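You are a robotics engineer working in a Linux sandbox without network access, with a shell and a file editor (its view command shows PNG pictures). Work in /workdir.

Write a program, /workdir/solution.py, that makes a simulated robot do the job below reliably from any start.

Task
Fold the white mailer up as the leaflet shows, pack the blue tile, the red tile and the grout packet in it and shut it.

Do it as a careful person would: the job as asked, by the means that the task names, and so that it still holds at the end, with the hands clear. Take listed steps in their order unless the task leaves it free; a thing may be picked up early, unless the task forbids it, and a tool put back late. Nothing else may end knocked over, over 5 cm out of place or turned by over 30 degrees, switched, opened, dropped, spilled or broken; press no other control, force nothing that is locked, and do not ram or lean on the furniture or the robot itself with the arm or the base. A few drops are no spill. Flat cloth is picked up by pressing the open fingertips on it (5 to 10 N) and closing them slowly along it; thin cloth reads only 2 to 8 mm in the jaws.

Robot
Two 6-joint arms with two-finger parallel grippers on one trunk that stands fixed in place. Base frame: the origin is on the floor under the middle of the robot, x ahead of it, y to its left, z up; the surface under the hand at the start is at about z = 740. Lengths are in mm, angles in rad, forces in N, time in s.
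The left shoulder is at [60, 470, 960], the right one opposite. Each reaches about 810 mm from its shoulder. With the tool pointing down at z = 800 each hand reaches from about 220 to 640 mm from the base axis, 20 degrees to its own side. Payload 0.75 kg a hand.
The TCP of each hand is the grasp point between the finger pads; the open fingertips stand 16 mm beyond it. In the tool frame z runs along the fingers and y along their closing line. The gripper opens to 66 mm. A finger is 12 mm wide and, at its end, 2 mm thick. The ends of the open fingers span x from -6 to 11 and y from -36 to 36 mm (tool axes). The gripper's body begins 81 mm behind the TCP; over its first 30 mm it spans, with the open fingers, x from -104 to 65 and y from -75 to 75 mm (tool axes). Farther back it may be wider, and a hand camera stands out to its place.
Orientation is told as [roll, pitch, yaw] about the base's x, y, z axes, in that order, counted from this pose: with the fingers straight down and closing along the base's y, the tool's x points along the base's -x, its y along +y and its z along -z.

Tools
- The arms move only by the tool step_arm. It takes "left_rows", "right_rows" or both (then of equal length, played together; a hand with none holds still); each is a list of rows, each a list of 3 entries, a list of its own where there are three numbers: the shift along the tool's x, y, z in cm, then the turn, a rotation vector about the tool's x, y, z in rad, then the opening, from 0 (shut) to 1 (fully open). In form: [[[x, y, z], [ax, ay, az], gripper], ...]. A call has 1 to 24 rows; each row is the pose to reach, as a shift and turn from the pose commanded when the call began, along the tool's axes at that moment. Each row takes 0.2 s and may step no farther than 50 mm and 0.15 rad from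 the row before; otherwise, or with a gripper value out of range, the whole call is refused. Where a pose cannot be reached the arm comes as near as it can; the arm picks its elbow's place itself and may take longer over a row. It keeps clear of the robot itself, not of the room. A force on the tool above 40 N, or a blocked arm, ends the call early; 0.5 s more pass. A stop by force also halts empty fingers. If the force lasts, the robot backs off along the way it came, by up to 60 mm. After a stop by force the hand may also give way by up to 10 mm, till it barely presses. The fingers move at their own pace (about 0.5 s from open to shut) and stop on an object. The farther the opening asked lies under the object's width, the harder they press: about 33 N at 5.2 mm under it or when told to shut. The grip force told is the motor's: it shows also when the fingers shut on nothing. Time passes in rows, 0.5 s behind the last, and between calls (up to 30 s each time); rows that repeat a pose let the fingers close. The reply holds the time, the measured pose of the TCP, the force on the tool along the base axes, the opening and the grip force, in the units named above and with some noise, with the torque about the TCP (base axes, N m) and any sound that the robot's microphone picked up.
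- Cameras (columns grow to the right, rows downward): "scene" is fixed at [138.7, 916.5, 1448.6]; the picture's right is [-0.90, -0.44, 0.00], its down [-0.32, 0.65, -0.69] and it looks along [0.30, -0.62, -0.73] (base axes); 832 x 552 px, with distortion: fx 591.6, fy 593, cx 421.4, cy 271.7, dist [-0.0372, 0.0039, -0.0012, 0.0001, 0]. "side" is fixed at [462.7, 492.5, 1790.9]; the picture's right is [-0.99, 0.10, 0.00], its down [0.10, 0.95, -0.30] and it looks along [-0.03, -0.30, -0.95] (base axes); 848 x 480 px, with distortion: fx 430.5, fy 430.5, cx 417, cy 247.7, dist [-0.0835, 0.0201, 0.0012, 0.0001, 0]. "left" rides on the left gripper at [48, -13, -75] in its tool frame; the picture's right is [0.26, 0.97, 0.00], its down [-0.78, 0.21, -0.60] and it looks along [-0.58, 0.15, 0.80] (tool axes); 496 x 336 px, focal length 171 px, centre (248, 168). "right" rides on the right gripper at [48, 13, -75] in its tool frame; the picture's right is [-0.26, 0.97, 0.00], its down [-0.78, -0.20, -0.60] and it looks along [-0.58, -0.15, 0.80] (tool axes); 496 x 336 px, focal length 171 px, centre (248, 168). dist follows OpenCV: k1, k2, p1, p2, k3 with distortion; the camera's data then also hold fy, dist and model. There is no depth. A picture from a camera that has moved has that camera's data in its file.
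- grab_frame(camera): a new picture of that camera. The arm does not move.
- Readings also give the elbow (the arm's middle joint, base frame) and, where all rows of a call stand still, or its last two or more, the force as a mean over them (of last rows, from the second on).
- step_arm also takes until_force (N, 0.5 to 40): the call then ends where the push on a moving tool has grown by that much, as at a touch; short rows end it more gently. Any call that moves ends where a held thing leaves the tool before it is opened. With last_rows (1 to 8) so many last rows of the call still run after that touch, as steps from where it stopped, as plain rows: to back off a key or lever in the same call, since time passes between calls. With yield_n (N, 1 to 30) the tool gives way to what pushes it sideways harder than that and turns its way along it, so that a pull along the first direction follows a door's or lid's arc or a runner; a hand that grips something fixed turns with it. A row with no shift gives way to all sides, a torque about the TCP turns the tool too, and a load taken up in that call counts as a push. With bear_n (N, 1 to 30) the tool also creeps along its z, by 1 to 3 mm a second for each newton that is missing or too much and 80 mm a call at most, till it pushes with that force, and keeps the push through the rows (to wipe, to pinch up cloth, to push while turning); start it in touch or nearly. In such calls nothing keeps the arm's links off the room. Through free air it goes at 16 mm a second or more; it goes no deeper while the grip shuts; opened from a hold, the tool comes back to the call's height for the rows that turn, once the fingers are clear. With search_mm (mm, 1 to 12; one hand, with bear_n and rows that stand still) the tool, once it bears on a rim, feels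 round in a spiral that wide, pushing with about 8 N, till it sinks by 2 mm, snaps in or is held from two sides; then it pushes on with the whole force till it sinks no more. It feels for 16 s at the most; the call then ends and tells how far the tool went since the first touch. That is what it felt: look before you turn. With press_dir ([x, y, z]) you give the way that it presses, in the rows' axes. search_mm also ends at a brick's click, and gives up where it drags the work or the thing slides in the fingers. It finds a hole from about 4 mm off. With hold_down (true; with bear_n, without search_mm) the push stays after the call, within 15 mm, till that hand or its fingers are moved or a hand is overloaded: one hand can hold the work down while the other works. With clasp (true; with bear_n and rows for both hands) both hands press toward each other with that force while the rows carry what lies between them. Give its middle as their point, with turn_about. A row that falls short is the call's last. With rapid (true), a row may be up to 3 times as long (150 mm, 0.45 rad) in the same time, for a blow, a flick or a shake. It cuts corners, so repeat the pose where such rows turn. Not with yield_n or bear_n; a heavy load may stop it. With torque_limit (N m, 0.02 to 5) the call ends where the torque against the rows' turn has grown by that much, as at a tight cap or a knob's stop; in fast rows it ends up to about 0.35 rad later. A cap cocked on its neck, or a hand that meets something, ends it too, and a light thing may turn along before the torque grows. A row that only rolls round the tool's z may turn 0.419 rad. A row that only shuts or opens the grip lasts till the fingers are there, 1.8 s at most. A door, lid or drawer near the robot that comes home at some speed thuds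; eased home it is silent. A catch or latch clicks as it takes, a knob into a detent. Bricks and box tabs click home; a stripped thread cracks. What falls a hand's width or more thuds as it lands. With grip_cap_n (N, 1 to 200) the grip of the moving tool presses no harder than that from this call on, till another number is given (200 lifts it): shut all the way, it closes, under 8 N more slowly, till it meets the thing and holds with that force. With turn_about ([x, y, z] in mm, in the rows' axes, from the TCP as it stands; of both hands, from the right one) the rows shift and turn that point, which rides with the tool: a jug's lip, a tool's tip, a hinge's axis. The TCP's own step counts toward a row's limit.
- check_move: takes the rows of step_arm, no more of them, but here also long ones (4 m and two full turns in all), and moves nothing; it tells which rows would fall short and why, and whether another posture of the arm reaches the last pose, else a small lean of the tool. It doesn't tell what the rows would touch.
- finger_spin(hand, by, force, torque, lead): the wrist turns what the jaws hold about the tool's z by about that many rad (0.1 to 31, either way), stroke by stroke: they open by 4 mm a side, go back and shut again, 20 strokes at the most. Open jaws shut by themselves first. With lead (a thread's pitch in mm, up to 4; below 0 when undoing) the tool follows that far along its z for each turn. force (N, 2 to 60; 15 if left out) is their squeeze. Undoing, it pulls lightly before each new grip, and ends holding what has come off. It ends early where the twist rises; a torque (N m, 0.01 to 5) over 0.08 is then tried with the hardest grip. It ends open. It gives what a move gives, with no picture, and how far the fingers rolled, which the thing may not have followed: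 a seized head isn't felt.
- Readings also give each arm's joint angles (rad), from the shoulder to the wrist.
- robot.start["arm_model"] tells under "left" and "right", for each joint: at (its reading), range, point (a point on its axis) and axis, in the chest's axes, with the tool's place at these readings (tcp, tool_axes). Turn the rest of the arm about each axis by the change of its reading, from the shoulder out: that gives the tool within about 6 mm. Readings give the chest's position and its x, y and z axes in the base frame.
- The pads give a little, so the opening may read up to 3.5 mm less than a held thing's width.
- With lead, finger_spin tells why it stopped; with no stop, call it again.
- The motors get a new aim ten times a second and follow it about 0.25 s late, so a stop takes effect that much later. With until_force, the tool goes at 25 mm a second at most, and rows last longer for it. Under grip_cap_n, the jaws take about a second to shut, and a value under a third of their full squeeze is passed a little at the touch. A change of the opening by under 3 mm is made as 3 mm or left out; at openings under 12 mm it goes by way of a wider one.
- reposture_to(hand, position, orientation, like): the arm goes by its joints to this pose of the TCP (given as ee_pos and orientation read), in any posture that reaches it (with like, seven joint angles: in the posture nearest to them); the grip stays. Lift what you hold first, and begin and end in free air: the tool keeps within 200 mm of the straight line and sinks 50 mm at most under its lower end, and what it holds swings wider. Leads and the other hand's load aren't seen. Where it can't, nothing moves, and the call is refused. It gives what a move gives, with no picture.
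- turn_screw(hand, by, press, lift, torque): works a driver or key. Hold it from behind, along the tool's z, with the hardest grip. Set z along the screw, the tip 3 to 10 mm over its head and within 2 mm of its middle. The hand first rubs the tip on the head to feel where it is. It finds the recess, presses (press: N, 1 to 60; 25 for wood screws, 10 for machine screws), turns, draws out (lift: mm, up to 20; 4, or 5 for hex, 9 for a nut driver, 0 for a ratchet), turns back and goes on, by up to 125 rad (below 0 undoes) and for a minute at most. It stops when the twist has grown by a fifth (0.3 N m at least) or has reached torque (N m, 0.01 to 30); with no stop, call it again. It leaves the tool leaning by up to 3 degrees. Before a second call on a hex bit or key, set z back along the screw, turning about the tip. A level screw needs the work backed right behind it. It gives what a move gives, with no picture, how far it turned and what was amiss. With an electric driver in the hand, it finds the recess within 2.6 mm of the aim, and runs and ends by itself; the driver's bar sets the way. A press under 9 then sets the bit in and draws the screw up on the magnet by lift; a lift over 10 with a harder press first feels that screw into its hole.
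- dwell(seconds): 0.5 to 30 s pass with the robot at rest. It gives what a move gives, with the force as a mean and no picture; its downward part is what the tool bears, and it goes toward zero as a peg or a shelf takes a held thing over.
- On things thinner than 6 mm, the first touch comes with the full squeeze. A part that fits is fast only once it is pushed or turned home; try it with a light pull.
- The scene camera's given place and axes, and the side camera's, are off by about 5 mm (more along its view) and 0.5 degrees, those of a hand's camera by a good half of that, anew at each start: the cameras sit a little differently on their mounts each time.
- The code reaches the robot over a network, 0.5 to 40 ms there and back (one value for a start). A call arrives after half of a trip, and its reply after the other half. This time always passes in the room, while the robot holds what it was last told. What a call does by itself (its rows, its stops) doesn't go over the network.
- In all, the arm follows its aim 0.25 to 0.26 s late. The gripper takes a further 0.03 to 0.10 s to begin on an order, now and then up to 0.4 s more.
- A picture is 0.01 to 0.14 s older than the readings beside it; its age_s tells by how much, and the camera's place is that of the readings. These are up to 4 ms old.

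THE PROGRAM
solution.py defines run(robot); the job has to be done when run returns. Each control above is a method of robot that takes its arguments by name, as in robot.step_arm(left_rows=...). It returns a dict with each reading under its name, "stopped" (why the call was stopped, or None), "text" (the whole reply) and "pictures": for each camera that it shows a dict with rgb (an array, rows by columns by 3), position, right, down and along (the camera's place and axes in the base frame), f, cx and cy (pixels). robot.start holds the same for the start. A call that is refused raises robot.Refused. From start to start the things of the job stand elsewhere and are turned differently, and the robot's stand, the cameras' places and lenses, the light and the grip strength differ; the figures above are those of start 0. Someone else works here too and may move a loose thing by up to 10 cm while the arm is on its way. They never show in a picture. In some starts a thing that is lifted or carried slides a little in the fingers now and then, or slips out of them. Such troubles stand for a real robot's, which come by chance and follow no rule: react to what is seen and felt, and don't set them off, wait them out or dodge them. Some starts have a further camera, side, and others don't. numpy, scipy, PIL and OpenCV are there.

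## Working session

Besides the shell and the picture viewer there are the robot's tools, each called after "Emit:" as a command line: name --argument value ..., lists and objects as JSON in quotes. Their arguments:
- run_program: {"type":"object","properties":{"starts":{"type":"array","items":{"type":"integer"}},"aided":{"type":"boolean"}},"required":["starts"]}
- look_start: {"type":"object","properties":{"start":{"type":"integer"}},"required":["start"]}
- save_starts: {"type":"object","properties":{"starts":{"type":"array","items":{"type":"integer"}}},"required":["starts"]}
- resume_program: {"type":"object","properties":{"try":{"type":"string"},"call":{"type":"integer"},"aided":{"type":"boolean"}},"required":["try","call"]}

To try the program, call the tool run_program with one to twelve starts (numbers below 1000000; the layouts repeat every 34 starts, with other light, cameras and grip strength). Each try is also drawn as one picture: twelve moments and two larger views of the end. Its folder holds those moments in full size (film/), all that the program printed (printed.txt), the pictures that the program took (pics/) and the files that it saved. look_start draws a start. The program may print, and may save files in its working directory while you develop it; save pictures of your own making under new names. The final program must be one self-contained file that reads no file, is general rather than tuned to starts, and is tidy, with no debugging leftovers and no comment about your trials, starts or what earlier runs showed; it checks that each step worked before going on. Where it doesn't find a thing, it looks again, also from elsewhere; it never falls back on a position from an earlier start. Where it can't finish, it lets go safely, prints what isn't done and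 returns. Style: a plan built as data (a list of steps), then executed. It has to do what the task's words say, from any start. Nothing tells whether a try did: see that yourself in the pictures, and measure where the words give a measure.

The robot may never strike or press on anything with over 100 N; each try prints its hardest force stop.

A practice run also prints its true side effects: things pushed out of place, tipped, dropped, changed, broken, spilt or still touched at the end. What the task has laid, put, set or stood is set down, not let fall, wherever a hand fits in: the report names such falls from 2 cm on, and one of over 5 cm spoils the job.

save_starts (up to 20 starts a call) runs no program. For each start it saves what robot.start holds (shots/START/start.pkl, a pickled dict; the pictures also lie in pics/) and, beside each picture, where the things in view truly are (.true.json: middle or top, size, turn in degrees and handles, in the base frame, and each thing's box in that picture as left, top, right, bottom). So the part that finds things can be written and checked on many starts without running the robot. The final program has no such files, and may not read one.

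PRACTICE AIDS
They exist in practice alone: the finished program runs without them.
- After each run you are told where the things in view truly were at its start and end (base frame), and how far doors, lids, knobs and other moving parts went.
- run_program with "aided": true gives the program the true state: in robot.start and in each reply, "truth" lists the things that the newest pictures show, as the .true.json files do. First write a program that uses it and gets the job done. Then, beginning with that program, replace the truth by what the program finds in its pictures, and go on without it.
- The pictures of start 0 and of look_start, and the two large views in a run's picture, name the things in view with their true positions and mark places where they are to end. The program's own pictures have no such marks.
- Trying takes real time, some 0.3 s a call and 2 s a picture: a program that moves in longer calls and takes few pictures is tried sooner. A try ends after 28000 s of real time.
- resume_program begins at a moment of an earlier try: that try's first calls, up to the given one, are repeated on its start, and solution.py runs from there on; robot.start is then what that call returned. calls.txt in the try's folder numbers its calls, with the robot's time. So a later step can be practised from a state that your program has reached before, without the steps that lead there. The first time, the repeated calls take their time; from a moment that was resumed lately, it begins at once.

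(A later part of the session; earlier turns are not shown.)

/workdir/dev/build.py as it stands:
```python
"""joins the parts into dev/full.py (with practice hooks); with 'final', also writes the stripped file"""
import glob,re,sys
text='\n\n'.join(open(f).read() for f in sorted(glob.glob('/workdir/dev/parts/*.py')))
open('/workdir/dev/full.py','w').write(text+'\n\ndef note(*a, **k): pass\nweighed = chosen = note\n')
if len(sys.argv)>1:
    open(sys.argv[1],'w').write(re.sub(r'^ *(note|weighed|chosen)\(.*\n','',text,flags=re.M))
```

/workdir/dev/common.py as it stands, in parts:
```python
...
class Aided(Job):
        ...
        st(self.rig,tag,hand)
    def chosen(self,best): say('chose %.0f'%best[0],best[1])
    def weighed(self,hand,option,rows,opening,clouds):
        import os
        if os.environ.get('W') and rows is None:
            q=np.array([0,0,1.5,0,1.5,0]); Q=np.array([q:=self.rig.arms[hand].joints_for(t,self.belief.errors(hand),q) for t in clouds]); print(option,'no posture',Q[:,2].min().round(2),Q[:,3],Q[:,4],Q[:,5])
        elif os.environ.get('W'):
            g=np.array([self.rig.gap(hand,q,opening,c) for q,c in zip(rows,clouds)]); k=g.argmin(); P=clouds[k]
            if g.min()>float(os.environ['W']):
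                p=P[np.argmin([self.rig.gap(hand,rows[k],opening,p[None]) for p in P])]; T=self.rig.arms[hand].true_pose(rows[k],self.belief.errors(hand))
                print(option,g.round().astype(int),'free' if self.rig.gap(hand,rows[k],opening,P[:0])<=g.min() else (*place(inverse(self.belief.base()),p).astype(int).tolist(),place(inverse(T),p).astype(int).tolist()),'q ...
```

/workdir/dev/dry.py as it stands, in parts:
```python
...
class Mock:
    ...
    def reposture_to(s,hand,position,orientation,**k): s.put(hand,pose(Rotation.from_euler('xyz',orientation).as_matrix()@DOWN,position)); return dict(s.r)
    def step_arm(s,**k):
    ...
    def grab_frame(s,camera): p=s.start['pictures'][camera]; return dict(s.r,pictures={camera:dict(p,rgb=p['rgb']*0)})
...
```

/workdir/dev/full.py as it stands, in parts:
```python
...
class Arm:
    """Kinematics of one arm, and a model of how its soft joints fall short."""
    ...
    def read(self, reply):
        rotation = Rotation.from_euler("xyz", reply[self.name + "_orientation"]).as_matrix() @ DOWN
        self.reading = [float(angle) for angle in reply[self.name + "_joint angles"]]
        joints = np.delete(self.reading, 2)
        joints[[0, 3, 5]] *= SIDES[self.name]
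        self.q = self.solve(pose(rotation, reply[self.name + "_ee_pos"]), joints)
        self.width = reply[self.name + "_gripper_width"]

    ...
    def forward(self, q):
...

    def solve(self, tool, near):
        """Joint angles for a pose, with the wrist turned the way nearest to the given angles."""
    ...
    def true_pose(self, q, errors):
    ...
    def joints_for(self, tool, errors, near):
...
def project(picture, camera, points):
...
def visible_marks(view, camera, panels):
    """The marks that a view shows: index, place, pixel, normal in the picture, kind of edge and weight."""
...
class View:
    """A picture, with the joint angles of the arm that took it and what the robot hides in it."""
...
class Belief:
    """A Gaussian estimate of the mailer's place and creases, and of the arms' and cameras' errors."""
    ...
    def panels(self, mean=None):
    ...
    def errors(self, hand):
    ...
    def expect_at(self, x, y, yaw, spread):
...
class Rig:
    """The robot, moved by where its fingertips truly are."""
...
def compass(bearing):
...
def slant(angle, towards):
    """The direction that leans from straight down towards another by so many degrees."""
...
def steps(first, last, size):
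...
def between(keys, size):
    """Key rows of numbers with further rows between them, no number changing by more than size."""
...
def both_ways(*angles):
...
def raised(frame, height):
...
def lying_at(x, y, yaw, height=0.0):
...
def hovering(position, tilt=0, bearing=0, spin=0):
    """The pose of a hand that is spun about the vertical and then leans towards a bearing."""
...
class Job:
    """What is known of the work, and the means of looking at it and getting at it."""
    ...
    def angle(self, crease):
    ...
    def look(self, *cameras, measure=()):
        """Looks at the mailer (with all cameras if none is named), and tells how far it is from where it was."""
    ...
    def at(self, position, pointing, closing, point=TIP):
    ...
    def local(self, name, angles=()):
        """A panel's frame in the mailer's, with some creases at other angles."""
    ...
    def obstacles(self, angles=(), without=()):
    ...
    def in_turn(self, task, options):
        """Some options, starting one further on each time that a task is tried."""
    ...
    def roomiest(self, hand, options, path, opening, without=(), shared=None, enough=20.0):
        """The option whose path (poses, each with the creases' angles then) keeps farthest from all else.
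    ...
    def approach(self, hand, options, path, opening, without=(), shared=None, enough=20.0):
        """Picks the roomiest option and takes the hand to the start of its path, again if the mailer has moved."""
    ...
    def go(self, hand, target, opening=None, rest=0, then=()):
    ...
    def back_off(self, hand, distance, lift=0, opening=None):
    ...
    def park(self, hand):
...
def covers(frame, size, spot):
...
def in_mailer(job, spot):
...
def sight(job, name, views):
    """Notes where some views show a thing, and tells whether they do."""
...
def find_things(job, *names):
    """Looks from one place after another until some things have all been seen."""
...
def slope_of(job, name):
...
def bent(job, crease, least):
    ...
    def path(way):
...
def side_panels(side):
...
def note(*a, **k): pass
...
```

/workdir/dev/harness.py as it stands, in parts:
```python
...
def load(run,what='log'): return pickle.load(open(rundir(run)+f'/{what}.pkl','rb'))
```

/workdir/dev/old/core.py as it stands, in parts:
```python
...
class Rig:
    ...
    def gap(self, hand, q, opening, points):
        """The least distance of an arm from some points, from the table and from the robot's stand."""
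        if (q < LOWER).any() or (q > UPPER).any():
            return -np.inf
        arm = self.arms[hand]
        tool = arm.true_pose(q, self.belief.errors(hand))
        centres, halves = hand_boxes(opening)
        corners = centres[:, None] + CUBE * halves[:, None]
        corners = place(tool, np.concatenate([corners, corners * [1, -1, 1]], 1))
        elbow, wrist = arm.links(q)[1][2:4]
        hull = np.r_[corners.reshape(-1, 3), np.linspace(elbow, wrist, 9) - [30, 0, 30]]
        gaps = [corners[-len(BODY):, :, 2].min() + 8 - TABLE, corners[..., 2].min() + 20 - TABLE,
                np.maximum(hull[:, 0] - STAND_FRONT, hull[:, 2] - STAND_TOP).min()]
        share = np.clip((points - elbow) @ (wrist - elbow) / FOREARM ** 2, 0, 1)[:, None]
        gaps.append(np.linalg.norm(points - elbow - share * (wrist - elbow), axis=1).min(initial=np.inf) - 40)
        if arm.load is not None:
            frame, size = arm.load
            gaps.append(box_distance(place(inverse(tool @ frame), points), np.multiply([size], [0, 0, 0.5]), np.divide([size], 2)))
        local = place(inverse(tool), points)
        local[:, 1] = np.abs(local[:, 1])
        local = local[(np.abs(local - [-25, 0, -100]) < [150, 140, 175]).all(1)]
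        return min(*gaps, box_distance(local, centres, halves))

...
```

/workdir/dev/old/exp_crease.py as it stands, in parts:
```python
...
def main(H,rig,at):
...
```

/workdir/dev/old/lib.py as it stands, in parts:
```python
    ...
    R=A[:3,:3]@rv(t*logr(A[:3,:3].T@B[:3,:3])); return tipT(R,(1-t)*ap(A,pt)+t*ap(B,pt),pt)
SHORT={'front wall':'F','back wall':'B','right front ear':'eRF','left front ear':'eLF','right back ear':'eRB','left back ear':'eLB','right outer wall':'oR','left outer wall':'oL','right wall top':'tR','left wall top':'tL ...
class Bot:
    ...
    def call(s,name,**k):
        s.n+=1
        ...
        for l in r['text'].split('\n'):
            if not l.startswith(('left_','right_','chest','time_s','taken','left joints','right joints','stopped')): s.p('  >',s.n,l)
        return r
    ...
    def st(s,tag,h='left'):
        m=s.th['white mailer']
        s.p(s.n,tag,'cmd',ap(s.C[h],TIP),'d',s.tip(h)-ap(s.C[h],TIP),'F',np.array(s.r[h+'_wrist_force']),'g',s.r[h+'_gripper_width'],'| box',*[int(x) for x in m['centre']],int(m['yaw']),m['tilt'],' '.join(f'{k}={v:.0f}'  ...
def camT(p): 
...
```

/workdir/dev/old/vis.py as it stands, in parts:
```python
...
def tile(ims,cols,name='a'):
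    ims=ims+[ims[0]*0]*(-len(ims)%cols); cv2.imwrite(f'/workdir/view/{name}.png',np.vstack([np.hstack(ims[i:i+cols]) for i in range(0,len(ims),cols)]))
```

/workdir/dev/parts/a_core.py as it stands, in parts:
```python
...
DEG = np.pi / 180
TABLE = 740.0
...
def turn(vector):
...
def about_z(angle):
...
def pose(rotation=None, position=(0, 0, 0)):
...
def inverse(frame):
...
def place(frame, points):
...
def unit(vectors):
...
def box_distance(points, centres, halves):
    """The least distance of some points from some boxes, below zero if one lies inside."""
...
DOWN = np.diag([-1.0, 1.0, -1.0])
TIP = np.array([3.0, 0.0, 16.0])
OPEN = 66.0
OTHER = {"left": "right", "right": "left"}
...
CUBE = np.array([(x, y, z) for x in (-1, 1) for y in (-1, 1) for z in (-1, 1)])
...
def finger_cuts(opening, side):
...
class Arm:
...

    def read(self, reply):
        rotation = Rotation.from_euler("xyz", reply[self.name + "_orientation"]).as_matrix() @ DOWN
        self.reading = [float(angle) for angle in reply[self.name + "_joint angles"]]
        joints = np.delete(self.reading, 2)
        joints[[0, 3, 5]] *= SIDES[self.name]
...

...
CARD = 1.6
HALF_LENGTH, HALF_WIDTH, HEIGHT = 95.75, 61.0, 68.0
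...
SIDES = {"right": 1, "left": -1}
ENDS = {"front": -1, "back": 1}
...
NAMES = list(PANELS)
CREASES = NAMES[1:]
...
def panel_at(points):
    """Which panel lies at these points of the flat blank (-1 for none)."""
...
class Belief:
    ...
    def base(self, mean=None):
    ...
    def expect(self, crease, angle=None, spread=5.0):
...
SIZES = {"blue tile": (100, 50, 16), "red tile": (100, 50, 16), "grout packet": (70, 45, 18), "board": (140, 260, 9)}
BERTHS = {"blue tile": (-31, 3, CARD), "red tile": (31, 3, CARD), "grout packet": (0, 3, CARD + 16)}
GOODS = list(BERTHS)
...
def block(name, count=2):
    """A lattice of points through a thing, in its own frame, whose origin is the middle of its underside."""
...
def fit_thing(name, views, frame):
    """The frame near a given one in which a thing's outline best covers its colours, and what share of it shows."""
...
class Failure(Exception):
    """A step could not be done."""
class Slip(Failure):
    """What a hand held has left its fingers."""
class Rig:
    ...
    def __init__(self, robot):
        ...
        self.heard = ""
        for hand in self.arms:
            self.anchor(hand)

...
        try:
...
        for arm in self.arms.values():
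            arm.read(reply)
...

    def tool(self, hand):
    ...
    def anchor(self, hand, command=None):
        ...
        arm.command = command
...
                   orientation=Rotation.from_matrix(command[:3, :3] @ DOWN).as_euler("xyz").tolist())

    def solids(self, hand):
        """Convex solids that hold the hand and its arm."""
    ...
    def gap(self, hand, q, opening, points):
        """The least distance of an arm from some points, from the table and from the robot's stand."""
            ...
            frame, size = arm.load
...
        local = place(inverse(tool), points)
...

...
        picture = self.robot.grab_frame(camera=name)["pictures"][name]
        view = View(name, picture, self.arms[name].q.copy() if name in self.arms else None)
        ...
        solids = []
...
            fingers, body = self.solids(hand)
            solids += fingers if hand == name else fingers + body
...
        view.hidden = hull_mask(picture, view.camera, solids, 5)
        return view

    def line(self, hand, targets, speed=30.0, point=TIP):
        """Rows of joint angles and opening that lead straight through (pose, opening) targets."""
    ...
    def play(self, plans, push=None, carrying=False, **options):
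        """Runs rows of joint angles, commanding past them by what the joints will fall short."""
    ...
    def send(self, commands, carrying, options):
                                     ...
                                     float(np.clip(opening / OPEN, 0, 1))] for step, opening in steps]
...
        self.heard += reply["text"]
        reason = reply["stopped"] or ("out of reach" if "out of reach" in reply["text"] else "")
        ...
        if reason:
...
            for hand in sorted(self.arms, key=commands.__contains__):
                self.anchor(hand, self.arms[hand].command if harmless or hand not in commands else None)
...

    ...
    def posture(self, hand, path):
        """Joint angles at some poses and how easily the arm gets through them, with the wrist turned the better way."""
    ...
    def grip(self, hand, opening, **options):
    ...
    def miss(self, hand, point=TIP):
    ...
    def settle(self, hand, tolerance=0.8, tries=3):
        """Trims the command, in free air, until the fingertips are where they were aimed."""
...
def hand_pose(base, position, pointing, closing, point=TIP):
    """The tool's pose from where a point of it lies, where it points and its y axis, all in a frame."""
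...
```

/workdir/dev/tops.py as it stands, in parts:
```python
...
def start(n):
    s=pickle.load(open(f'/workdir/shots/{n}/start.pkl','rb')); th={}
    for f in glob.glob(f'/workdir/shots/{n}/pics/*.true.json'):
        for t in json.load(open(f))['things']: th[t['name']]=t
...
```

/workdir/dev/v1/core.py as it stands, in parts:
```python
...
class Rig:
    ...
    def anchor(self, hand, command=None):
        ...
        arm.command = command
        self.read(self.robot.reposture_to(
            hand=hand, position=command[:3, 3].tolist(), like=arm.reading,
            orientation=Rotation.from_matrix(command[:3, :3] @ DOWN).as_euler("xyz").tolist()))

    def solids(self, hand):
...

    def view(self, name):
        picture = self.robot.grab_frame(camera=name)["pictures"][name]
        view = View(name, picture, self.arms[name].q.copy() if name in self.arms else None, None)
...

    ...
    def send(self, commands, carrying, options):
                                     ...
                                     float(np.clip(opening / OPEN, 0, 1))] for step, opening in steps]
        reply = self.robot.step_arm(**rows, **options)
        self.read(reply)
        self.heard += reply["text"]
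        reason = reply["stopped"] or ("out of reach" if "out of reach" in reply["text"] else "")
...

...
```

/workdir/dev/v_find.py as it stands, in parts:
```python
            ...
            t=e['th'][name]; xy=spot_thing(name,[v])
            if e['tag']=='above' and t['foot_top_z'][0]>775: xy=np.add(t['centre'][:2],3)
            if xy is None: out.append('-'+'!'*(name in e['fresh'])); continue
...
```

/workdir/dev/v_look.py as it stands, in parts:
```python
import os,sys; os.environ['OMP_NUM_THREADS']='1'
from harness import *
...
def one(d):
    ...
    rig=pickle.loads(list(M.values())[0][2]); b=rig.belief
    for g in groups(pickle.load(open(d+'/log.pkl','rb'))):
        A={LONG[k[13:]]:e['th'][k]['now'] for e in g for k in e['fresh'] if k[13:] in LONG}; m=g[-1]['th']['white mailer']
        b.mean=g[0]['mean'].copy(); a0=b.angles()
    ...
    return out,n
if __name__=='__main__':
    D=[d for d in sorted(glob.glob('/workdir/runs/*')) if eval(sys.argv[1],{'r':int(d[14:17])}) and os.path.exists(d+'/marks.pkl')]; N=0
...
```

```bash
cd /workdir/dev
cat > parts/f_pack.py <<'EOF'
# ----------------------------------------------------------------- packing

GRIP_FORCE = {"blue tile": 28, "red tile": 28, "grout packet": 12}
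GRASPS = [(spin, lean, roll) for roll in both_ways(0, 8) for lean in both_ways(0, 12, 24, 36, 48) for spin in (1, -1)]


def grasp(spin, lean, roll):
    """The tool's pose in a thing's frame, when it holds the thing across its width."""
    cant = turn(roll * DEG * U)
    height = 4 + 5 * abs(np.sin(lean * DEG)) + 25 * abs(np.sin(roll * DEG))
    return hand_pose(np.eye(4), height * W, cant @ slant(lean, U), cant @ (spin * V))


def berth(job, name):
    return job.belief.base() @ pose(about_z(90 * DEG), BERTHS[name])


def packed(job, name):
    return name in job.things and all(covers(job.belief.base(), (186, 128), corner)
                                      for corner in place(job.things[name], block(name)))


def reaches(job, hand, tool, opening, points):
    rows = job.rig.posture(hand, [raised(tool, 45), tool])[0]
    return rows is not None and all(job.rig.gap(hand, q, opening, points) > 2 for q in rows)


def grips(job, hand, name, frame, ways):
    """Those of some ways of gripping a thing for which a hand has room at a place."""
    points = job.obstacles(without=[name, "board", "floor"])
    return [way for way in ways if reaches(job, hand, frame @ grasp(*way), SIZES[name][1], points)]


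def check_grip(job, hand, name):
    if abs(job.rig.arms[hand].width - SIZES[name][1] + 1) > 6:
        raise Slip(f"the {name} is not in the {hand} hand")


def pick_up(job, hand, name, way):
    """Lifts a thing, and tells whether it was still where it had been seen."""
    rig, first = job.rig, job.things[name]
    job.go(hand, raised(first, 45) @ grasp(*way), OPEN, 2, [first @ grasp(*way)])
    if not sight(job, name, [rig.view(hand)]):
        return find_things(job, name)
    if np.abs(place(first, block(name)) - place(job.things[name], block(name))).max() > 15:
        return False
    tool = job.things[name] @ grasp(*way)
    rig.move(hand, [raised(tool, 25), tool], speed=10, rest=1)
    rig.grip(hand, 0, grip_cap_n=GRIP_FORCE[name])
    note(job, "gripped", hand)
    del job.things[name]
    check_grip(job, hand, name)
    rig.arms[hand].load = inverse(grasp(*way)), SIZES[name]
    rig.move(hand, raised(tool, 45), speed=12)
    return True


def slid_by(job, hand, name):
    """How far a thing has slid along its length in the fingers."""
    held = job.rig.tool(hand) @ job.rig.arms[hand].load[0]
    frame, shown = fit_thing(name, [job.rig.view(hand, load=False)], held)
    note(job, f"held {shown:.2f} {(inverse(held) @ frame)[:2, 3]}", hand, thing=(name, frame))
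    along, across = (inverse(held) @ frame)[:2, 3]
    return along if shown > 0.3 and abs(across) < 5 and abs(along) > 3 else 0.0


def set_down(job, hand, name, way, goal, drop):
    """Takes a held thing over the place that a function gives, and lowers it by so much until it stands."""
    rig = job.rig
    for _ in range(4):
        job.go(hand, raised(goal(), drop) @ grasp(*way), 0, 2, [goal() @ grasp(*way)])
        rig.settle(hand)
        check_grip(job, hand, name)
        if in_mailer(job, goal()[:2, 3]) and job.look(hand, *rig.fixed) > 15:
            continue
        tool = goal() @ pose(None, -slid_by(job, hand, name) * U) @ grasp(*way)
        rig.move(hand, [raised(tool, drop), raised(tool, 6)], speed=14)
        rig.move(hand, raised(tool, -1.5), speed=4, rest=1)
        note(job, "down", hand)
        if rig.miss(hand)[2] > -9:
            rig.arms[hand].load = None
            rig.grip(hand, SIZES[name][1] + 6)
            rig.move(hand, raised(tool, drop), speed=20, rest=1, grip_cap_n=200)
            return sight(job, name, [rig.view(hand)])
        rig.move(hand, raised(tool, drop), speed=14)
    raise Failure(f"the {name} does not go down")


def carry(job, hand, name, ways, goal, drop):
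    job.park(OTHER[hand])
    way = job.roomiest(hand, ways, lambda way: [(raised(goal(), h) @ grasp(*way), {}) for h in (drop, 0)],
                       SIZES[name][1] + 4, ["floor", *SIZES], enough=5)
    if pick_up(job, hand, name, way):
        set_down(job, hand, name, way, goal, drop)


def draw_nearer(job, name):
    """Drags a thing that no hand can grip towards the middle, by a fingertip on its top."""
    rig, top = job.rig, place(job.things[name], SIZES[name][2] * W)
    shift, points = pose(None, 45 * unit([350, 0, top[2]] - top)), job.obstacles(without=[name, "board"])
    for tilt, hand, bearing, spin in product((0, 20, 40, 55), SIDES, (0, 90, -90), (90, -90, 0, 180)):
        bearing += np.arctan2(*(top - rig.arms[hand].shoulder)[1::-1]) / DEG
        tool = hand_pose(np.eye(4), top, slant(tilt, compass(bearing)), compass(bearing + spin))
        if reaches(job, hand, tool, 0, points) and reaches(job, hand, shift @ tool, 0, points):
            job.park(OTHER[hand])
            job.go(hand, raised(tool, 45), 0, 0, [tool])
            rig.move(hand, tool, speed=10)
            rig.move(hand, [tool, shift @ tool], speed=6, push=-8 * W)
            note(job, "drawn", hand, hand)
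            rig.move(hand, raised(rig.tool(hand), 45))
            return find_things(job, name)
    raise Failure(f"the {name} is out of reach")


def relay(job, name, onward):
    """Brings a thing to a free place from which the left hand can take it in one of some ways."""
    points = job.obstacles(without=[name])[:, :2]
    spots = [lying_at(x, y, yaw * DEG) for y in (0, 40, -40, 80, -80, -120, -160) for x in (350, 380, 320, 410, 290)
             for yaw in (90, 120) if np.linalg.norm(points - [x, y], axis=1).min() > 75]
    for hand in SIDES:
        picks = grips(job, hand, name, job.things[name], GRASPS)[:4]
        for spot in spots:
            if (puts := grips(job, hand, name, spot, picks)) and grips(job, "left", name, spot, onward):
                return carry(job, hand, name, puts, spot.copy, 45)
    draw_nearer(job, name)


def pack(job, name):
    """Brings a thing into the box with the left hand, by way of the right one if it lies too far off."""
    find_things(job, *(other for other in GOODS if not packed(job, other)))
    for _ in range(8):
        if name not in job.things:
            find_things(job, name)
        if packed(job, name):
            return
        walls = job.obstacles(without=["floor", *SIZES])
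        onward = [way for way in product((1, -1), both_ways(0, 10, 20), (0,))
                  if reaches(job, "left", berth(job, name) @ grasp(*way), 54, walls)]
        for _ in range(2):
            job.things[name] = job.things[name] @ pose(about_z(np.pi))
            if ways := grips(job, "left", name, job.things[name], onward):
                carry(job, "left", name, ways, partial(berth, job, name), 90 - BERTHS[name][2])
                break
        else:
            relay(job, name, onward)
EOF
cat > parts/g_shut.py <<'EOF'
# ---------------------------------------------------------------- shutting

TUCK_HINGE = 248.2
WINGS = ["left wing", "right wing"]
SHUT_FINGERS = np.concatenate([np.linspace(*finger_cuts(0, side)[0:3:2], 20).reshape(-1, 3) for side in (1, -1)])


def against(job, name, angles, spot, pointing, closing, clear=0.0):
    """The pose in which the shut fingers, their tips at a spot of a panel, touch its outer face."""
    frame = job.belief.base() @ job.local(name, angles)
    tool = job.at(place(job.local(name, angles), [*spot, 0]), pointing, closing)
    skin = place(inverse(frame) @ tool, SHUT_FINGERS)
    depth = skin[panel_at(skin[:, :2]) == NAMES.index(name), 2].max()
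    return pose(None, -frame[:3, 2] * (depth + CARD / 2 + clear)) @ tool


def on_left_wing(job, way, wing, lid, out=0.0):
    bias, spin = way
    frame = job.local("left wing", {"left wing": wing, "lid": lid})
    return job.at(place(frame, [-130, 210, 0]), frame[:3, :3] @ compass(-np.interp(wing, [5, 80], [20, bias])),
                  spin * frame[:3, 2], TIP + out * W)


def on_right_wing(job, way, wing, lid, clear=0.0):
    bearing, closing = way
    return against(job, "right wing", {"right wing": wing, "lid": lid}, [130, 210],
                   slant(np.interp(wing, [30, 90], [58, 52]), compass(180 - bearing)), closing * V, clear)


def fold_left_wing(job):
    """Grips the left wing, folds it square and steers the lid upright by it."""
    def keys():
        return [(job.angle("left wing"), job.angle("lid")), (max(job.angle("left wing"), 40), -5), (93, -5)]

    job.ways["left"] = way = job.approach("left", product((68, 62, 74), (1, -1)), lambda way: [
        (on_left_wing(job, way, *keys()[0], 45), {})] + [
        (on_left_wing(job, way, *key), {"left wing": key[0], "lid": key[1]})
        for key in between(keys() + [(93, 35)], 25)], 30, ["left wing"])
    job.rig.move("left", on_left_wing(job, way, *keys()[0]), speed=10)
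    job.rig.grip("left", 0, grip_cap_n=8)
    job.rig.move("left", [on_left_wing(job, way, *key) for key in between(keys(), 5)])
    job.expect({"left wing": 93, "lid": -5})
    job.look("right", *job.rig.fixed, measure=["lid", "left wing"])
    if not bent(job, "left wing", 80):
        raise Failure("the left wing did not fold")


def fold_right_wing(job):
    """Pushes the right wing square with the shut fingers."""
    first, lid = job.angle("right wing"), job.angle("lid")
    job.ways["right"] = way = job.approach("right", product((-8, 0, 10), (1, -1)), lambda way: [
        (on_right_wing(job, way, first, lid, 22), {})] + [
        (on_right_wing(job, way, *key), {"right wing": key[0], "lid": key[1]})
        for key in ((first, lid), (45, lid), (93, lid), (93, 45))], 0, ["right wing"])
    job.rig.move("right", [on_right_wing(job, way, wing, job.angle("lid")) for wing in steps(first, 94, 6)], speed=10)
    note(job, "folded", "right", "right")
    job.expect({"right wing": 94})


def lower_wings(job):
    """Both hands lower the lid until its wings are inside the walls."""
    rig, lids = job.rig, steps(-5, 36, 3)
    rig.play({hand: rig.line(hand, [(tool(job, job.ways[hand], wing, lid), 0) for lid in lids])
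              for hand, tool, wing in (("left", on_left_wing, 93), ("right", on_right_wing, 94))})
    rig.move("right", [on_right_wing(job, job.ways["right"], 94, lids[-1], clear) for clear in (4, 8, 30)])
    del job.ways["right"]
    job.expect({"lid": lids[-1], "right wing": 88})
    job.look("right", *rig.fixed, measure=["lid", "right wing"])


def wings_inside(job):
    return bent(job, "lid", 28) and all(bent(job, wing, 84) for wing in WINGS)


def fold_tuck(job):
    """The right hand grips the tuck from the side, relieves the left hand and folds the tuck square."""
    rig = job.rig

    def keys():
        return [(job.angle("tuck"), job.angle("lid")), (max(job.angle("tuck"), 20), 42), (90, 42)]

    def tool(way, tuck, lid, out=0.0):
        bias, spin = way
        frame = job.local("tuck", {"tuck": tuck, "lid": lid})
        return job.at(place(frame, [69, TUCK_HINGE + 35, 0]), frame[:3, :3] @ compass(180 + bias),
                      spin * frame[:3, 2], TIP + out * W)

    way = job.approach("right", product((0, -12), (1, -1)), lambda way: [(tool(way, *keys()[0], 40), {})] + [
        (tool(way, *key), {"tuck": key[0], "lid": key[1]}) for key in between(keys(), 25)],
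        28, ["tuck", "right wing"], 2)
    rig.move("right", tool(way, *keys()[0]), speed=10)
    rig.grip("right", 0, grip_cap_n=15)
    if job.ways.pop("left", None):
        rig.grip("left", 24, grip_cap_n=200)
        job.back_off("left", 85)
    rig.move("right", [tool(way, *key) for key in between(keys(), 6)])
    job.expect({"tuck": 90, "lid": 42, "left wing": 88})
    job.look(measure=["lid", "tuck", *WINGS])
    if not (wings_inside(job) and bent(job, "tuck", 70)):
        raise Failure("the tuck did not fold")


def tuck_in(job):
    """The left hand pinches the lid and the tuck towards each other, and lowers the tuck behind the front wall."""
    rig = job.rig

    def tool(way, tuck, lid, spare=0.0):
        spin, lean = way
        back, front = (place(job.local(name, {"tuck": tuck, "lid": lid}), [0, TUCK_HINGE + v, -CARD / 2])
                       for name, v in (("lid", -37), ("tuck", 40)))
        span = back - front
        return (job.at(front + span / 2, turn(lean * DEG * unit(span)) @ np.cross(span, U), spin * span),
                min(np.linalg.norm(span) + spare, OPEN))

    keys = [(job.angle("tuck"), job.angle("lid")), (118, 45), (118, 60), (108, 68)]
    way = job.approach("left", product((1, -1), (0, -15)), lambda way: [(raised(tool(way, *keys[0])[0], 50), {})] + [
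        (tool(way, *key)[0], {"tuck": key[0], "lid": key[1]}) for key in keys[:-1]], OPEN, ["tuck", "lid"], 2)
    keys[0] = job.angle("tuck") + 3, job.angle("lid")
    rig.move("left", [tool(way, *keys[0], 12)], speed=10, rest=1)
    rig.grip("left", tool(way, *keys[0])[1])
    rig.grip("right", 8, grip_cap_n=200)
    job.back_off("right", 70)
    note(job, "taken", cam="right")
    for pair in zip(keys, keys[1:]):
        rig.move("left", [tool(way, *key) for key in between(pair, 4)])
        note(job, f"tuck {pair[1]}")
    rig.grip("left", tool(way, *keys[-1], 6)[1])
    job.back_off("left", 60)
    job.expect({"tuck": 95, "lid": 68})
    job.look(measure=["lid", "tuck", *WINGS])


def tuck_inside(job):
    edge = place(job.local("tuck"), [0, 312, 0])
    return wings_inside(job) and edge[1] > -HALF_WIDTH - 2 and edge[2] < HEIGHT - 3


def press_lid(job):
    rig = job.rig

    def tool(closing, lid, clear=0.0):
        return against(job, "lid", {"lid": lid}, [0, TUCK_HINGE - 19], -W, compass(closing), clear)

    way = job.approach("left", (90, 270, 180, 0), lambda way: [
        (tool(way, job.angle("lid"), 35), {}), (tool(way, 90), {"lid": 90})], 0, ["lid", "tuck", "front"])
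    rig.move("left", [tool(way, lid) for lid in steps(job.angle("lid"), 90, 2)], speed=8)
    note(job, "down")
    rig.move("left", tool(way, 90), push=-14 * W, rest=2)
    note(job, "pressed", "left", "right")
    rig.move("left", tool(way, 90, 50), speed=10, rest=5)
    job.expect({"lid": 90, "tuck": 90}, 2)
    job.look(measure=["lid", "tuck", *WINGS])


def shut(job):
    return tuck_inside(job) and slope_of(job, "lid") < 3
EOF
cat > parts/h_plan.py <<'EOF'
# -------------------------------------------------------------------- plan


def let_go(job):
    """Sets down what the hands carry, opens them and draws them back."""
    rig = job.rig
    for hand, arm in rig.arms.items():
        if arm.load is not None and arm.width > 10:
            with suppress(Failure):
                rig.move(hand, raised(rig.tool(hand), TABLE - place(rig.tool(hand), TIP)[2]), speed=5, until_force=15)
        arm.load = None
        with suppress(Failure):
            rig.grip(hand, min(arm.width + 14, OPEN), grip_cap_n=200)
        for distance, lift in ((80, 12), (40, 30), (0, 60)):
            with suppress(Failure):
                job.back_off(hand, distance, lift)
                break
    job.ways.clear()


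def clear_hands(job):
    for hand in ("right", "left", "right"):
        with suppress(Failure):
            job.park(hand)


def take_stock(job):
    """Looks anew at every crease that is not locked, from one place after another if need be."""
    loose = [name for name in CREASES if not any(name in side_panels(side) for side in job.locked)
             and "rim" not in name and not (job.locked and name in ENDS)]
    for shift, *attitude in job.in_turn("stock", [((-70, 60, 260), 0, 0, -30), ((-40, 150, 240), 10, -90, -70)]):
        with suppress(Failure):
            job.go("left", hovering(np.r_[job.belief.mean[:2], 0] + shift, *attitude), OPEN, 2)
        with suppress(Failure):
            return job.look(measure=2 * loose)


def surveyed(job):
    return "board" in job.things


def calibrated(job, hand):
    return hand in job.calibrated


def locked(job, side):
    return side in job.locked


# What a step is for, the test that tells that it is done, and its moves: each a function with its arguments.
Step = namedtuple("Step", "purpose test moves")

PLAN = [
    Step("find the mailer and the goods", (surveyed,), [(survey,)]),
    Step("slide the mailer between the hands", (in_place, 2), [(slide_mailer,)]),
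    Step("sight the mailer with the right hand", (calibrated, "right"), [(calibrate, "right")]),
    *(Step(f"crease the {side} {end} ear", (bent, f"{side} {end} ear", 62), [(pin_blank,), (fold_ear, side, end)])
      for side, end in (("left", "front"), ("left", "back"), ("right", "back"), ("right", "front"))),
    Step("crease the front wall", (bent, "front", 12), [(pin_blank,), (crease_wall, "front", 55)]),
    Step("crease the back wall", (bent, "back", 12), [(pin_blank,), (crease_wall, "back", 70)]),
    Step("crease the left side", (bent, "left outer", 35), [(pin_blank,), (crease_left_side,)]),
    Step("stand the walls up and roll in the left side", (locked, "left"),
         [(pin_blank,), (stand_front_wall,), (stand_back_wall,), (lay_lid_back,), (roll_left_side,), (leave_ears,)]),
    Step("raise the right side", (bent, "right outer", 30), [(take_right_side,), (raise_right_side,)]),
    Step("roll in the right side", (locked, "right"), [(swing_right_side,), (roll_right_side,)]),
    Step("set the box straight", (in_place, 2), [(slide_mailer,)]),
    *(Step(f"pack the {name}", (packed, name), [(pack, name)]) for name in GOODS),
    Step("fold the wings in", (wings_inside,), [(fold_left_wing,), (fold_right_wing,), (lower_wings,)]),
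    Step("tuck the flap in", (tuck_inside,), [(fold_tuck,), (tuck_in,)]),
    Step("press the lid shut", (shut,), [(press_lid,)]),
]
TRIES_PER_STEP = 4


def call(job, function, *arguments):
    return function(job, *arguments)


def work_through(job):
    """Does those steps of the plan that are not done yet; gives the step that fails, if one does."""
    for step in PLAN:
        try:
            if not call(job, *step.test):
                for move in step.moves:
                    call(job, *move)
                if not call(job, *step.test):
                    raise Failure("it did not come out as it should")
        except Failure as trouble:
            print(f"Could not {step.purpose}: {trouble}")
            return step
    return None


def run(robot):
    job, failures = Job(robot), Counter()
    while step := work_through(job):
        let_go(job)
        failures[step.purpose] += 1
        if failures[step.purpose] >= TRIES_PER_STEP:
            print("Not done:", "; ".join(later.purpose for later in PLAN[PLAN.index(step):]))
            break
        if surveyed(job):
            take_stock(job)
    clear_hands(job)
EOF
python3 - <<'EOF'
p='parts/a_core.py'; s=open(p).read()
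s=s.replace('''    def view(self, name):
        picture = self.robot.grab_frame(camera=name)["pictures"][name]''','''    def view(self, name, load=True):
        """A new picture, in which the robot and (unless told otherwise) what it carries are marked as hiding."""
        picture = self.robot.grab_frame(camera=name)["pictures"][name]''')
s=s.replace('''        for hand in self.arms:
            fingers, body = self.solids(hand)
            solids += fingers if hand == name else fingers + body
''','''        for hand, arm in self.arms.items():
            fingers, body = self.solids(hand)
            solids += fingers if hand == name else fingers + body
            if load and arm.load is not None:
                solids.append(place(self.tool(hand) @ arm.load[0], (CUBE + [0, 0, 1]) / 2 * arm.load[1]))
''')
s=s.replace('''            gaps.append(box_distance(place(inverse(tool @ frame), points), np.multiply([size], [0, 0, 0.5]), np.divide([size], 2)))''',
'''            gaps.append(box_distance(place(inverse(tool @ frame), points), [0, 0, size[2] / 2], np.divide(size, 2)))''')
s=s.replace('''            harmless = slipped and not carrying
''','''            harmless = slipped and not carrying and all(self.arms[hand].load is None for hand in commands)
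''')
s=s.replace('''    def read(self, reply):
        for arm in self.arms.values():
            arm.read(reply)
''','''    def order(self, control, **arguments):
        try:
            reply = control(**arguments)
        except self.robot.Refused as refusal:
            raise Failure(str(refusal)) from refusal
        for arm in self.arms.values():
            arm.read(reply)
        return reply
''')
s=s.replace('''        self.read(self.robot.reposture_to(
            hand=hand, position=command[:3, 3].tolist(), like=arm.reading,
            orientation=Rotation.from_matrix(command[:3, :3] @ DOWN).as_euler("xyz").tolist()))
''','''        self.order(self.robot.reposture_to, hand=hand, position=command[:3, 3].tolist(), like=arm.reading,
                   orientation=Rotation.from_matrix(command[:3, :3] @ DOWN).as_euler("xyz").tolist())
''')
s=s.replace('''        reply = self.robot.step_arm(**rows, **options)
        self.read(reply)
''','''        reply = self.order(self.robot.step_arm, **rows, **options)
''')
open(p,'w').write(s)
EOF
python3 build.py && python3 -c "import full" && wc -l full.py
```

```text
2208 full.py
```

```bash
cd /workdir; df -h . | tail -1; du -sh runs; ls runs/058_start1 runs/058_start1/pics | head -24 | tr '\n' ' '; head -12 runs/058_start1/calls.txt | cut -c1-100; nproc; free -g | head -2
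```

```text
/dev/vda        252G  2.5G   79G   4% /
873M	runs
runs/058_start1: calls.txt film film.png log.pkl log.txt marks.pkl pics printed.txt solution.py  runs/058_start1/pics: 000_left.json 000_left.png 000_right.json 000_right.png 000_scene.json 000_scene.png 000_side.json 000_side.png 006_left.json 006_left.png 009_left.json 009_left.png 1 1.0 s reposture_to
2 1.8 s reposture_to
3 5.1 s step_arm
4 7.3 s step_arm
5 7.3 s grab_frame
6 10.9 s step_arm
7 10.9 s grab_frame
8 16.3 s step_arm
9 18.8 s step_arm
10 18.8 s grab_frame
11 24.2 s step_arm
12 27.1 s step_arm
2
               total        used        free      shared  buff/cache   available
Mem:               3           0           3           0           0           3
```

```bash
cd /workdir/dev; rm -f common.py plan.py
cat > harness.py <<'EOF'
"""practice wrapper: logging, marks for resuming; the program itself (full.py) never sees the truth"""
import os; os.environ.setdefault('OMP_NUM_THREADS','1')
import pickle,glob,copy,traceback,time,sys,json
import full
from full import *
np.set_printoptions(precision=1,suppress=True,linewidth=200,legacy='1.25')
LONG={'front wall':'front','back wall':'back','lid':'lid','tuck flap':'tuck'}
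for s in SIDES: LONG.update({f'{s} outer wall':f'{s} outer',f'{s} wall top':f'{s} rim',f'{s} inner wall':f'{s} inner',f'{s} lid wing':f'{s} wing',f'{s} front ear':f'{s} front ear',f'{s} back ear':f'{s} back ear'})
def short(n): return ''.join(w[0] for w in n.split()) if ' ' in n else n[:1].upper()
def fmt(a,lo=1.5): return ' '.join(f'{short(k)}={a[k]:.0f}' for k in CREASES if k in a and abs(a[k])>lo)
class Proxy:
    def __init__(s,robot):
        s.rb=robot; s.start=robot.start; s.Refused=robot.Refused; s.n=0; s.th={}; s.when={}; s.told={}; s.f=open('log.txt','w'); s.log=[]; s.marks={}; s.r=robot.start; s.moved=0; s.take(s.r); s.t0=time.time()
    def take(s,r):
        for t in r.get('truth') or []: s.th[t['name']]=t; s.when[t['name']]=s.n
    def p(s,*a): print(*a,file=s.f,flush=True)
    def __getattr__(s,name):
        if name.startswith('_'): raise AttributeError(name)
        def call(**k):
            r=getattr(s.rb,name)(**k); s.n+=1; s.take(r)
            if name!='grab_frame': s.r=r; s.moved=s.n
            for l in r['text'].split('\n'):
                if l and not l.startswith(('left_','right_','chest','time_s','taken','left joints','right joints','stops so')): s.p('  >',s.n,l[:150])
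            return r
        return call
    def angles(s): return {LONG[n[13:]]:t['now'] for n,t in s.th.items() if n[13:] in LONG and s.when.get(n,-1)>=s.moved}
H=None
def say(*a): H.p(H.n,*a)
def truth():
    """what has truly changed since it was last told"""
    m=H.th.get('white mailer')
    if m is None: return ''
    now={**{short(k):v for k,v in H.angles().items()},'x':m['centre'][0],'y':m['centre'][1],'yaw':m['yaw'],'tilt':m['tilt']}
    new={k:v for k,v in now.items() if abs(v-H.told.get(k,0))>1.6}; H.told.update(new)
    return '| '+' '.join(f'{k}={v:.0f}' for k,v in new.items())
def wrong(job):
    A=H.angles(); a=job.belief.angles(); m=H.th.get('white mailer'); out=[]
    for k,v in A.items():
        if 'rim' in k: continue
        e=a[k]
        if 'inner' in k: r=k.replace('inner','rim'); e+=a[r]; v+=A.get(r,v)
        if abs(e-v)>4: out.append(f'{short(k)}~{e:.0f}/{v:.0f}')
    if m and np.linalg.norm(d:=job.belief.mean[:2]-m['centre'][:2]-H.__dict__.get('off',0))>4: out.append('d~%.0f,%.0f'%tuple(d)); H.off=H.__dict__.get('off',0)+d
    return ' '.join(out)
def note(job,tag,hand='left',cam=None,point=TIP,thing=None):
    rig=job.rig
    if thing:
        name,f=thing; t=H.th.get(name); yaw=np.arctan2(f[1,0],f[0,0])/DEG
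        return say(tag,name[:4],'%.0f %.0f %.0f %.0f'%(*f[:3,3],yaw),'| err %.0f %.0f %.0f yaw %.0f tilt %.0f'%(*(f[:3,3]-[*t['centre'][:2],t['foot_top_z'][0]]),(yaw-t['yaw']+90)%180-90,t['tilt']) if t else '')
    if tag.startswith(('blank','calib','route','!')): return say(tag,truth())
    if cam and CFG.get('pics',1): rig.view(cam); H.log[-1]['tag']=tag[:12]
    B=rig.belief.base()
    say(tag,hand[0].upper(),place(inverse(B),place(rig.tool(hand),point)).round().astype(int),'miss',rig.miss(hand,point)@B[:3,:3],'g',rig.arms[hand].width,'F',(np.array(H.r[hand+'_wrist_force'])@B[:3,:3]).round().astype(int),truth())
def chosen(best):
    if best[0]<6 or CFG.get('choices'): say('chose %.0f'%best[0],best[1])
def weighed(job,hand,option,ease,rows,opening,poses,clouds):
    rig=job.rig
    if not os.environ.get('W'): return
    if rows is None:
        q=np.array([0,0,1.5,0,1.5,0]); Q=np.array([q:=rig.arms[hand].joints_for(t,job.belief.errors(hand),q) for t in poses]); return print(option,'no posture',Q[:,2].min().round(2),Q[:,3],Q[:,4],Q[:,5])
    g=np.array([rig.gap(hand,q,opening,c) for q,c in zip(rows,clouds)]); k=g.argmin(); P=clouds[k]
    if g.min()>float(os.environ['W']):
        p=P[np.argmin([rig.gap(hand,rows[k],opening,p[None]) for p in P])]; T=rig.arms[hand].true_pose(rows[k],job.belief.errors(hand))
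        print(option,round(ease),g.round().astype(int),'free' if rig.gap(hand,rows[k],opening,P[:0])<=g.min() else (*place(inverse(job.belief.base()),p).astype(int).tolist(),place(inverse(T),p).astype(int).tolist()),'q5',rows[:,4])
full.note,full.chosen,full.weighed=note,chosen,weighed
CFG={}
_view,_observe,_call=Rig.view,Belief.observe,full.call
def view(rig,name,**k):
    v=_view(rig,name,**k)
    H.log.append(dict(n=H.n,tag=sys._getframe(1).f_code.co_name,cam=name,pic={a:b for a,b in v.picture.items() if a!='rgb'},q=v.q,hidden=np.packbits(v.hidden),C=v.camera,mean=rig.belief.mean.copy(),cov=np.diag(rig.belief.cov).copy(),angles=H.angles(),th={k:t for k,t in H.th.items() if k[13:] not in LONG})); return v
def observe(b,views,creases):
    ok=_observe(b,views,creases); a=b.angles()
    for e in H.log[-len(views):]: e['after']=b.mean.copy()
    say('look' if ok else 'LOST',''.join(v.name[:1+(v.name=='side')][-1] for v in views),'%d/%d'%(b.matched.sum(),b.seen.sum()),' '.join(f'{short(k)}:{a[k]:.0f}' for k in dict.fromkeys(creases)),wrong(H.job),truth()); return ok
class Stop(Exception): pass
def call(job,f,*a):
    r=_call(job,f,*a); fr=sys._getframe(1).f_locals
    if 'step' in fr and f is not fr['step'].test[0]:
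        i=[s.purpose for s in FULL_PLAN].index(fr['step'].purpose); j=FULL_PLAN[i].moves.index((f,*a)); name=' '.join([f.__name__,*map(str,a)])
        rb=job.rig.robot; job.rig.robot=None; H.marks[H.n]=(name,(i,j),H.r['time_s'],pickle.dumps(job),dict(H.th)); job.rig.robot=rb
        say('MARK',name,'t=%.0f real %.0f'%(H.r['time_s'],time.time()-H.t0))
        if name.startswith(CFG.get('stop','?')): raise Stop()
    return r
def printed(*a):
    print(*a); e=sys.exc_info()[1]
    say('PRINT',*a,'@'+' < '.join(f'{f.name}:{f.lineno}' for f in traceback.extract_tb(e.__traceback__)[:2:-1]) if e else '',truth())
    H.fails=H.__dict__.get('fails',0)+1
    if H.fails>CFG.get('fails',99): raise Stop()
Rig.view,Belief.observe,full.call,full.print=view,observe,call,printed
FULL_PLAN=list(PLAN)
def resumed(robot):
    best=None
    for f in sorted(glob.glob('/workdir/runs/*_'+os.getcwd().rsplit('_',1)[1]+'/marks2.pkl')):
        for n,(name,ij,t,blob,th) in pickle.load(open(f,'rb')).items():
            if abs(t-robot.start['time_s'])<12:
                job=pickle.loads(blob)
                d=sum(np.linalg.norm(a.forward(a.q)[:3,3]-robot.start[h+'_ee_pos']) for h,a in job.rig.arms.items())+abs(t-robot.start['time_s'])*.3
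                if best is None or d<=best[0]: best=(d,name,ij,n,job,th,f)
    d,name,ij,H.n,job,th,f=best; H.th={**th,**H.th}; job.rig.robot=H; say('resumed',f[14:-11],name,round(d,1))
    for a in job.rig.arms.values(): a.read(robot.start)
    return job,ij
def session(robot,main=None,**cfg):
    global H
    H=Proxy(robot); CFG.update(cfg)
    try:
        if robot.start['time_s']>.5:
            job,(i,j)=resumed(robot); rest=FULL_PLAN[i].moves[j+1:]; asked=[]
            def test(job): asked.append(1); return len(asked)>1 and _call(job,*FULL_PLAN[i].test)
            first=[Step(FULL_PLAN[i].purpose,(test,),rest)]+FULL_PLAN[i+1:]; through=full.work_through
            def once(job):
                full.PLAN=first; full.work_through=through
                try: s=through(job); return FULL_PLAN[i] if s is first[0] else s
                finally: full.PLAN=FULL_PLAN
            full.work_through=once
        else: job=Job(H)
        H.job=job
        if main: main(job)
        else:
            def made(robot): full.Job=Job; return job
            full.Job=made; full.run(H)
        say('END',fmt(job.belief.angles()),truth())
    except Stop: say('STOP')
    except Exception as e: H.p('  File "',' < '.join(f'{f.name}:{f.lineno}' for f in traceback.extract_tb(e.__traceback__)[:0:-1]),repr(e))
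    finally: pickle.dump(H.log,open('log.pkl','wb')); pickle.dump(H.marks,open('marks2.pkl','wb'))
# ---- offline helpers
def rundir(run):
    r,_,s=str(run).partition(':'); return sorted(glob.glob(f'/workdir/runs/{"*" if r in "-" else "%03d"%int(r)}_start{s or "*"}'))[-1]
def load(run):
    d=rundir(run); L=pickle.load(open(d+'/log.pkl','rb')); F=sorted(glob.glob(d+'/pics/*.png'),key=lambda f:int(os.path.basename(f).split('_')[0]))[-len(L):]
    for e,f in zip(L,F): assert e['cam'] in f; e['file']=f
    return L
def marks(run): return pickle.load(open(rundir(run)+'/marks2.pkl','rb'))
def job_at(run,n): M=marks(run); return pickle.loads(M[max([k for k in M if k<=n] or [min(M)])][3])
def viewof(e):
    p=dict(e['pic'],rgb=cv2.imread(e['file'])[:,:,::-1].copy()); s=p['rgb'].shape[:2]; v=View(e['cam'],p,e['q']); v.hidden=np.unpackbits(e['hidden'])[:s[0]*s[1]].reshape(s)>0; v.camera=e['C']; return v
def overlay(e,mean=None,sc=1.):
    v=viewof(e); im=cv2.resize(v.picture['rgb'][:,:,::-1],None,fx=sc,fy=sc,interpolation=cv2.INTER_CUBIC)
    i,X,px,n,kind,w=visible_marks(v,e['C'],Belief(None).panels(e.get('after',e['mean']) if mean is None else mean))
    for q,k in zip(px,kind): cv2.circle(im,tuple(int(a) for a in ((q+.5)*sc-.5)*16),16,[(0,0,255),(0,200,0),(0,255,255)][k],-1,cv2.LINE_AA,4)
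    return im
def tile(ims,cols,name='sheet'):
    ims=ims+[ims[0]*0]*(-len(ims)%cols); cv2.imwrite(f'/workdir/view/{name}.png',np.vstack([np.hstack(ims[i:i+cols]) for i in range(0,len(ims),cols)]))
def start(n):
    s=pickle.load(open(f'/workdir/shots/{n}/start.pkl','rb')); th={}
    for f in glob.glob(f'/workdir/shots/{n}/pics/*.true.json'):
        for t in json.load(open(f))['things']: th[t['name']]=t
    return s,th
EOF
cat > sheet.py <<'EOF'
# sheet.py RUN:START FIRSTCALL LASTCALL [cols] [scale] [o = overlay] [cams]
from harness import *
a=sys.argv[1:]+['']*5; sc=float(a[4] or .7); ims=[]
for e in load(a[0]):
    if int(a[1])<=e['n']<=int(a[2]) and (not a[6] or e['cam'] in a[6]):
        im=overlay(e) if a[5]=='o' else cv2.imread(e['file'])
        if e['q'] is None and not os.environ.get('WHOLE'):
            x,y=np.clip(project(e['pic'],e['C'],e['mean'][:3]+[50,-30,30])-[186,126],0,np.array(im.shape[1::-1])-[372,252]).astype(int); im=im[y:y+252,x:x+372]
        im=cv2.resize(im,(int(496*sc),int(336*sc)),interpolation=cv2.INTER_AREA if sc<1 else cv2.INTER_CUBIC)
        cv2.putText(im,f"{e['n']} {e['cam']} {e['tag']}",(4,16),0,.5,(0,255,255),2); ims.append(im)
tile(ims[-24:],int(a[3] or 4))
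EOF
cat > dry.py <<'EOF'
"""kinematic stand-in for the robot, blind: catches reach and code errors.  dry.py START [x y yaw]"""
from harness import *
import harness
class Mock:
    class Refused(Exception): pass
    def __init__(s,n):
        s.start,s.th=start(n); s.r=dict(s.start,text='',stopped=None); s.C={}; s.A={h:Arm(h,s.start) for h in SIDES}; s.q={h:s.A[h].q for h in SIDES}
    def put(s,h,M,near=None):
        s.q[h]=s.A[h].solve(M,s.q[h] if near is None else near); j=s.q[h].copy(); j[[0,3,5]]*=SIDES[h]; s.r[h+'_joint angles']=np.insert(j,2,0)
        s.C[h]=M; s.r[h+'_ee_pos']=list(M[:3,3]); s.r[h+'_orientation']=list(Rotation.from_matrix(M[:3,:3]@DOWN).as_euler('xyz'))
    def reposture_to(s,hand,position,orientation,**k): s.put(hand,pose(Rotation.from_euler('xyz',orientation).as_matrix()@DOWN,position)); return dict(s.r)
    def step_arm(s,**k):
        for h in ('left','right'):
            if h+'_rows' in k:
                C=s.C[h]
                for a in k[h+'_rows']: s.put(h,C@pose(turn(a[1]),np.array(a[0])*10))
                s.r[h+'_gripper_width']=max(a[2]*66,5.5); n=len(k[h+'_rows'])
        s.r['time_s']+=.5+.2*n; return dict(s.r)
    def grab_frame(s,camera): return s.start
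def blind(n,where=None):
    """replaces all seeing by the layout's truth"""
    m=Mock(n); L=pickle.load(open('/workdir/dev/layouts.pkl','rb'))[n]; t=m.th['white mailer']
    def find_blank(job):
        job.belief.expect_at(*t['centre'][:2],t['yaw']*DEG,1); job.true={k:f for k,f in L['F'].items() if k!='board'}; job.work_place=where; return L['leaf'][25:,:300]
    def sight(job,name,views): job.things[name]=job.true[name] if name not in job.things else job.things[name]; return True
    down=full.set_down
    def set_down(job,hand,name,way,goal,drop): job.true[name]=goal(); return down(job,hand,name,way,goal,drop)
    full.find_blank,full.sight,full.set_down=find_blank,sight,set_down
    full.seat_camera=lambda m,*a:m; full.check_grip=full.slid_by=lambda *a:0; Belief.fit=lambda *a,**k:1.; Belief.search=lambda b,*a:b.mean; Belief.observe=lambda *a:True
    full.slope_of=lambda job,name,f=full.slope_of:f(job,name); Rig.view=lambda *a,**k:type('V',(),{'picture':0})
    return m
def one(a):
    os.makedirs(d:=f'/tmp/dry{os.getpid()}',exist_ok=True); os.chdir(d); t=time.time()
    m=blind(*a); session(m,pics=0,fails=0,stop=os.environ.get('STOP','?')); out=[]; L=open('log.txt').read().split('\n')
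    for k,l in enumerate(L):
        if 'chose' in l: out.append(next((x.split()[2] for x in L[k:] if 'MARK' in x),'?')+'~'+l.split()[2])
        if 'PRINT' in l or 'File' in l or 'route' in l or '!' in l: out.append(l.split(' ',1)[1][:230])
    os.system(f'cp log.txt /tmp/dry.txt; rm -r {d}')
    return f"{a[0]} t={m.r['time_s']:.0f} ({time.time()-t:.0f}s) "+' '.join(out)
if __name__=='__main__':
    from multiprocessing import Pool
    N=eval(sys.argv[1]); N=[N] if isinstance(N,int) else N
    P=[(x,y,a*DEG) for x,y,a in product(*map(eval,sys.argv[2:5]))] if len(sys.argv)>2 else [None]
    with Pool(2,maxtasksperchild=1) as p:
        for l in p.imap(one,list(product(N,P))): print(l,flush=True)
EOF
cat > exp.py <<'EOF'
from harness import *
def run(robot): session(robot,fails=0,stop='crease_left_side')
EOF
mv region.py v_look.py v_find.py tops.py old/; python3 dry.py "(5,0)"
```

```text
Could not raise the right side: the left arm cannot reach that far
5 t=415 (10s) route 4 to [370. 270. -94.] [60. 30.]  stand_front_wall~6 stand_back_wall~5 PRINT Could not raise the right side: the left arm cannot reach that far @play:878 < move:925 < take_right_side:1718 
Could not raise the right side: the left arm cannot reach that far
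0 t=413 (11s) route 15 to [335. 300. -96.] [ 9.7 60. ]  fold_ear~4 fold_ear~6 stand_front_wall~6 stand_back_wall~5 PRINT Could not raise the right side: the left arm cannot reach that far @play:878 < move:925 < take_right_side:1718 
```

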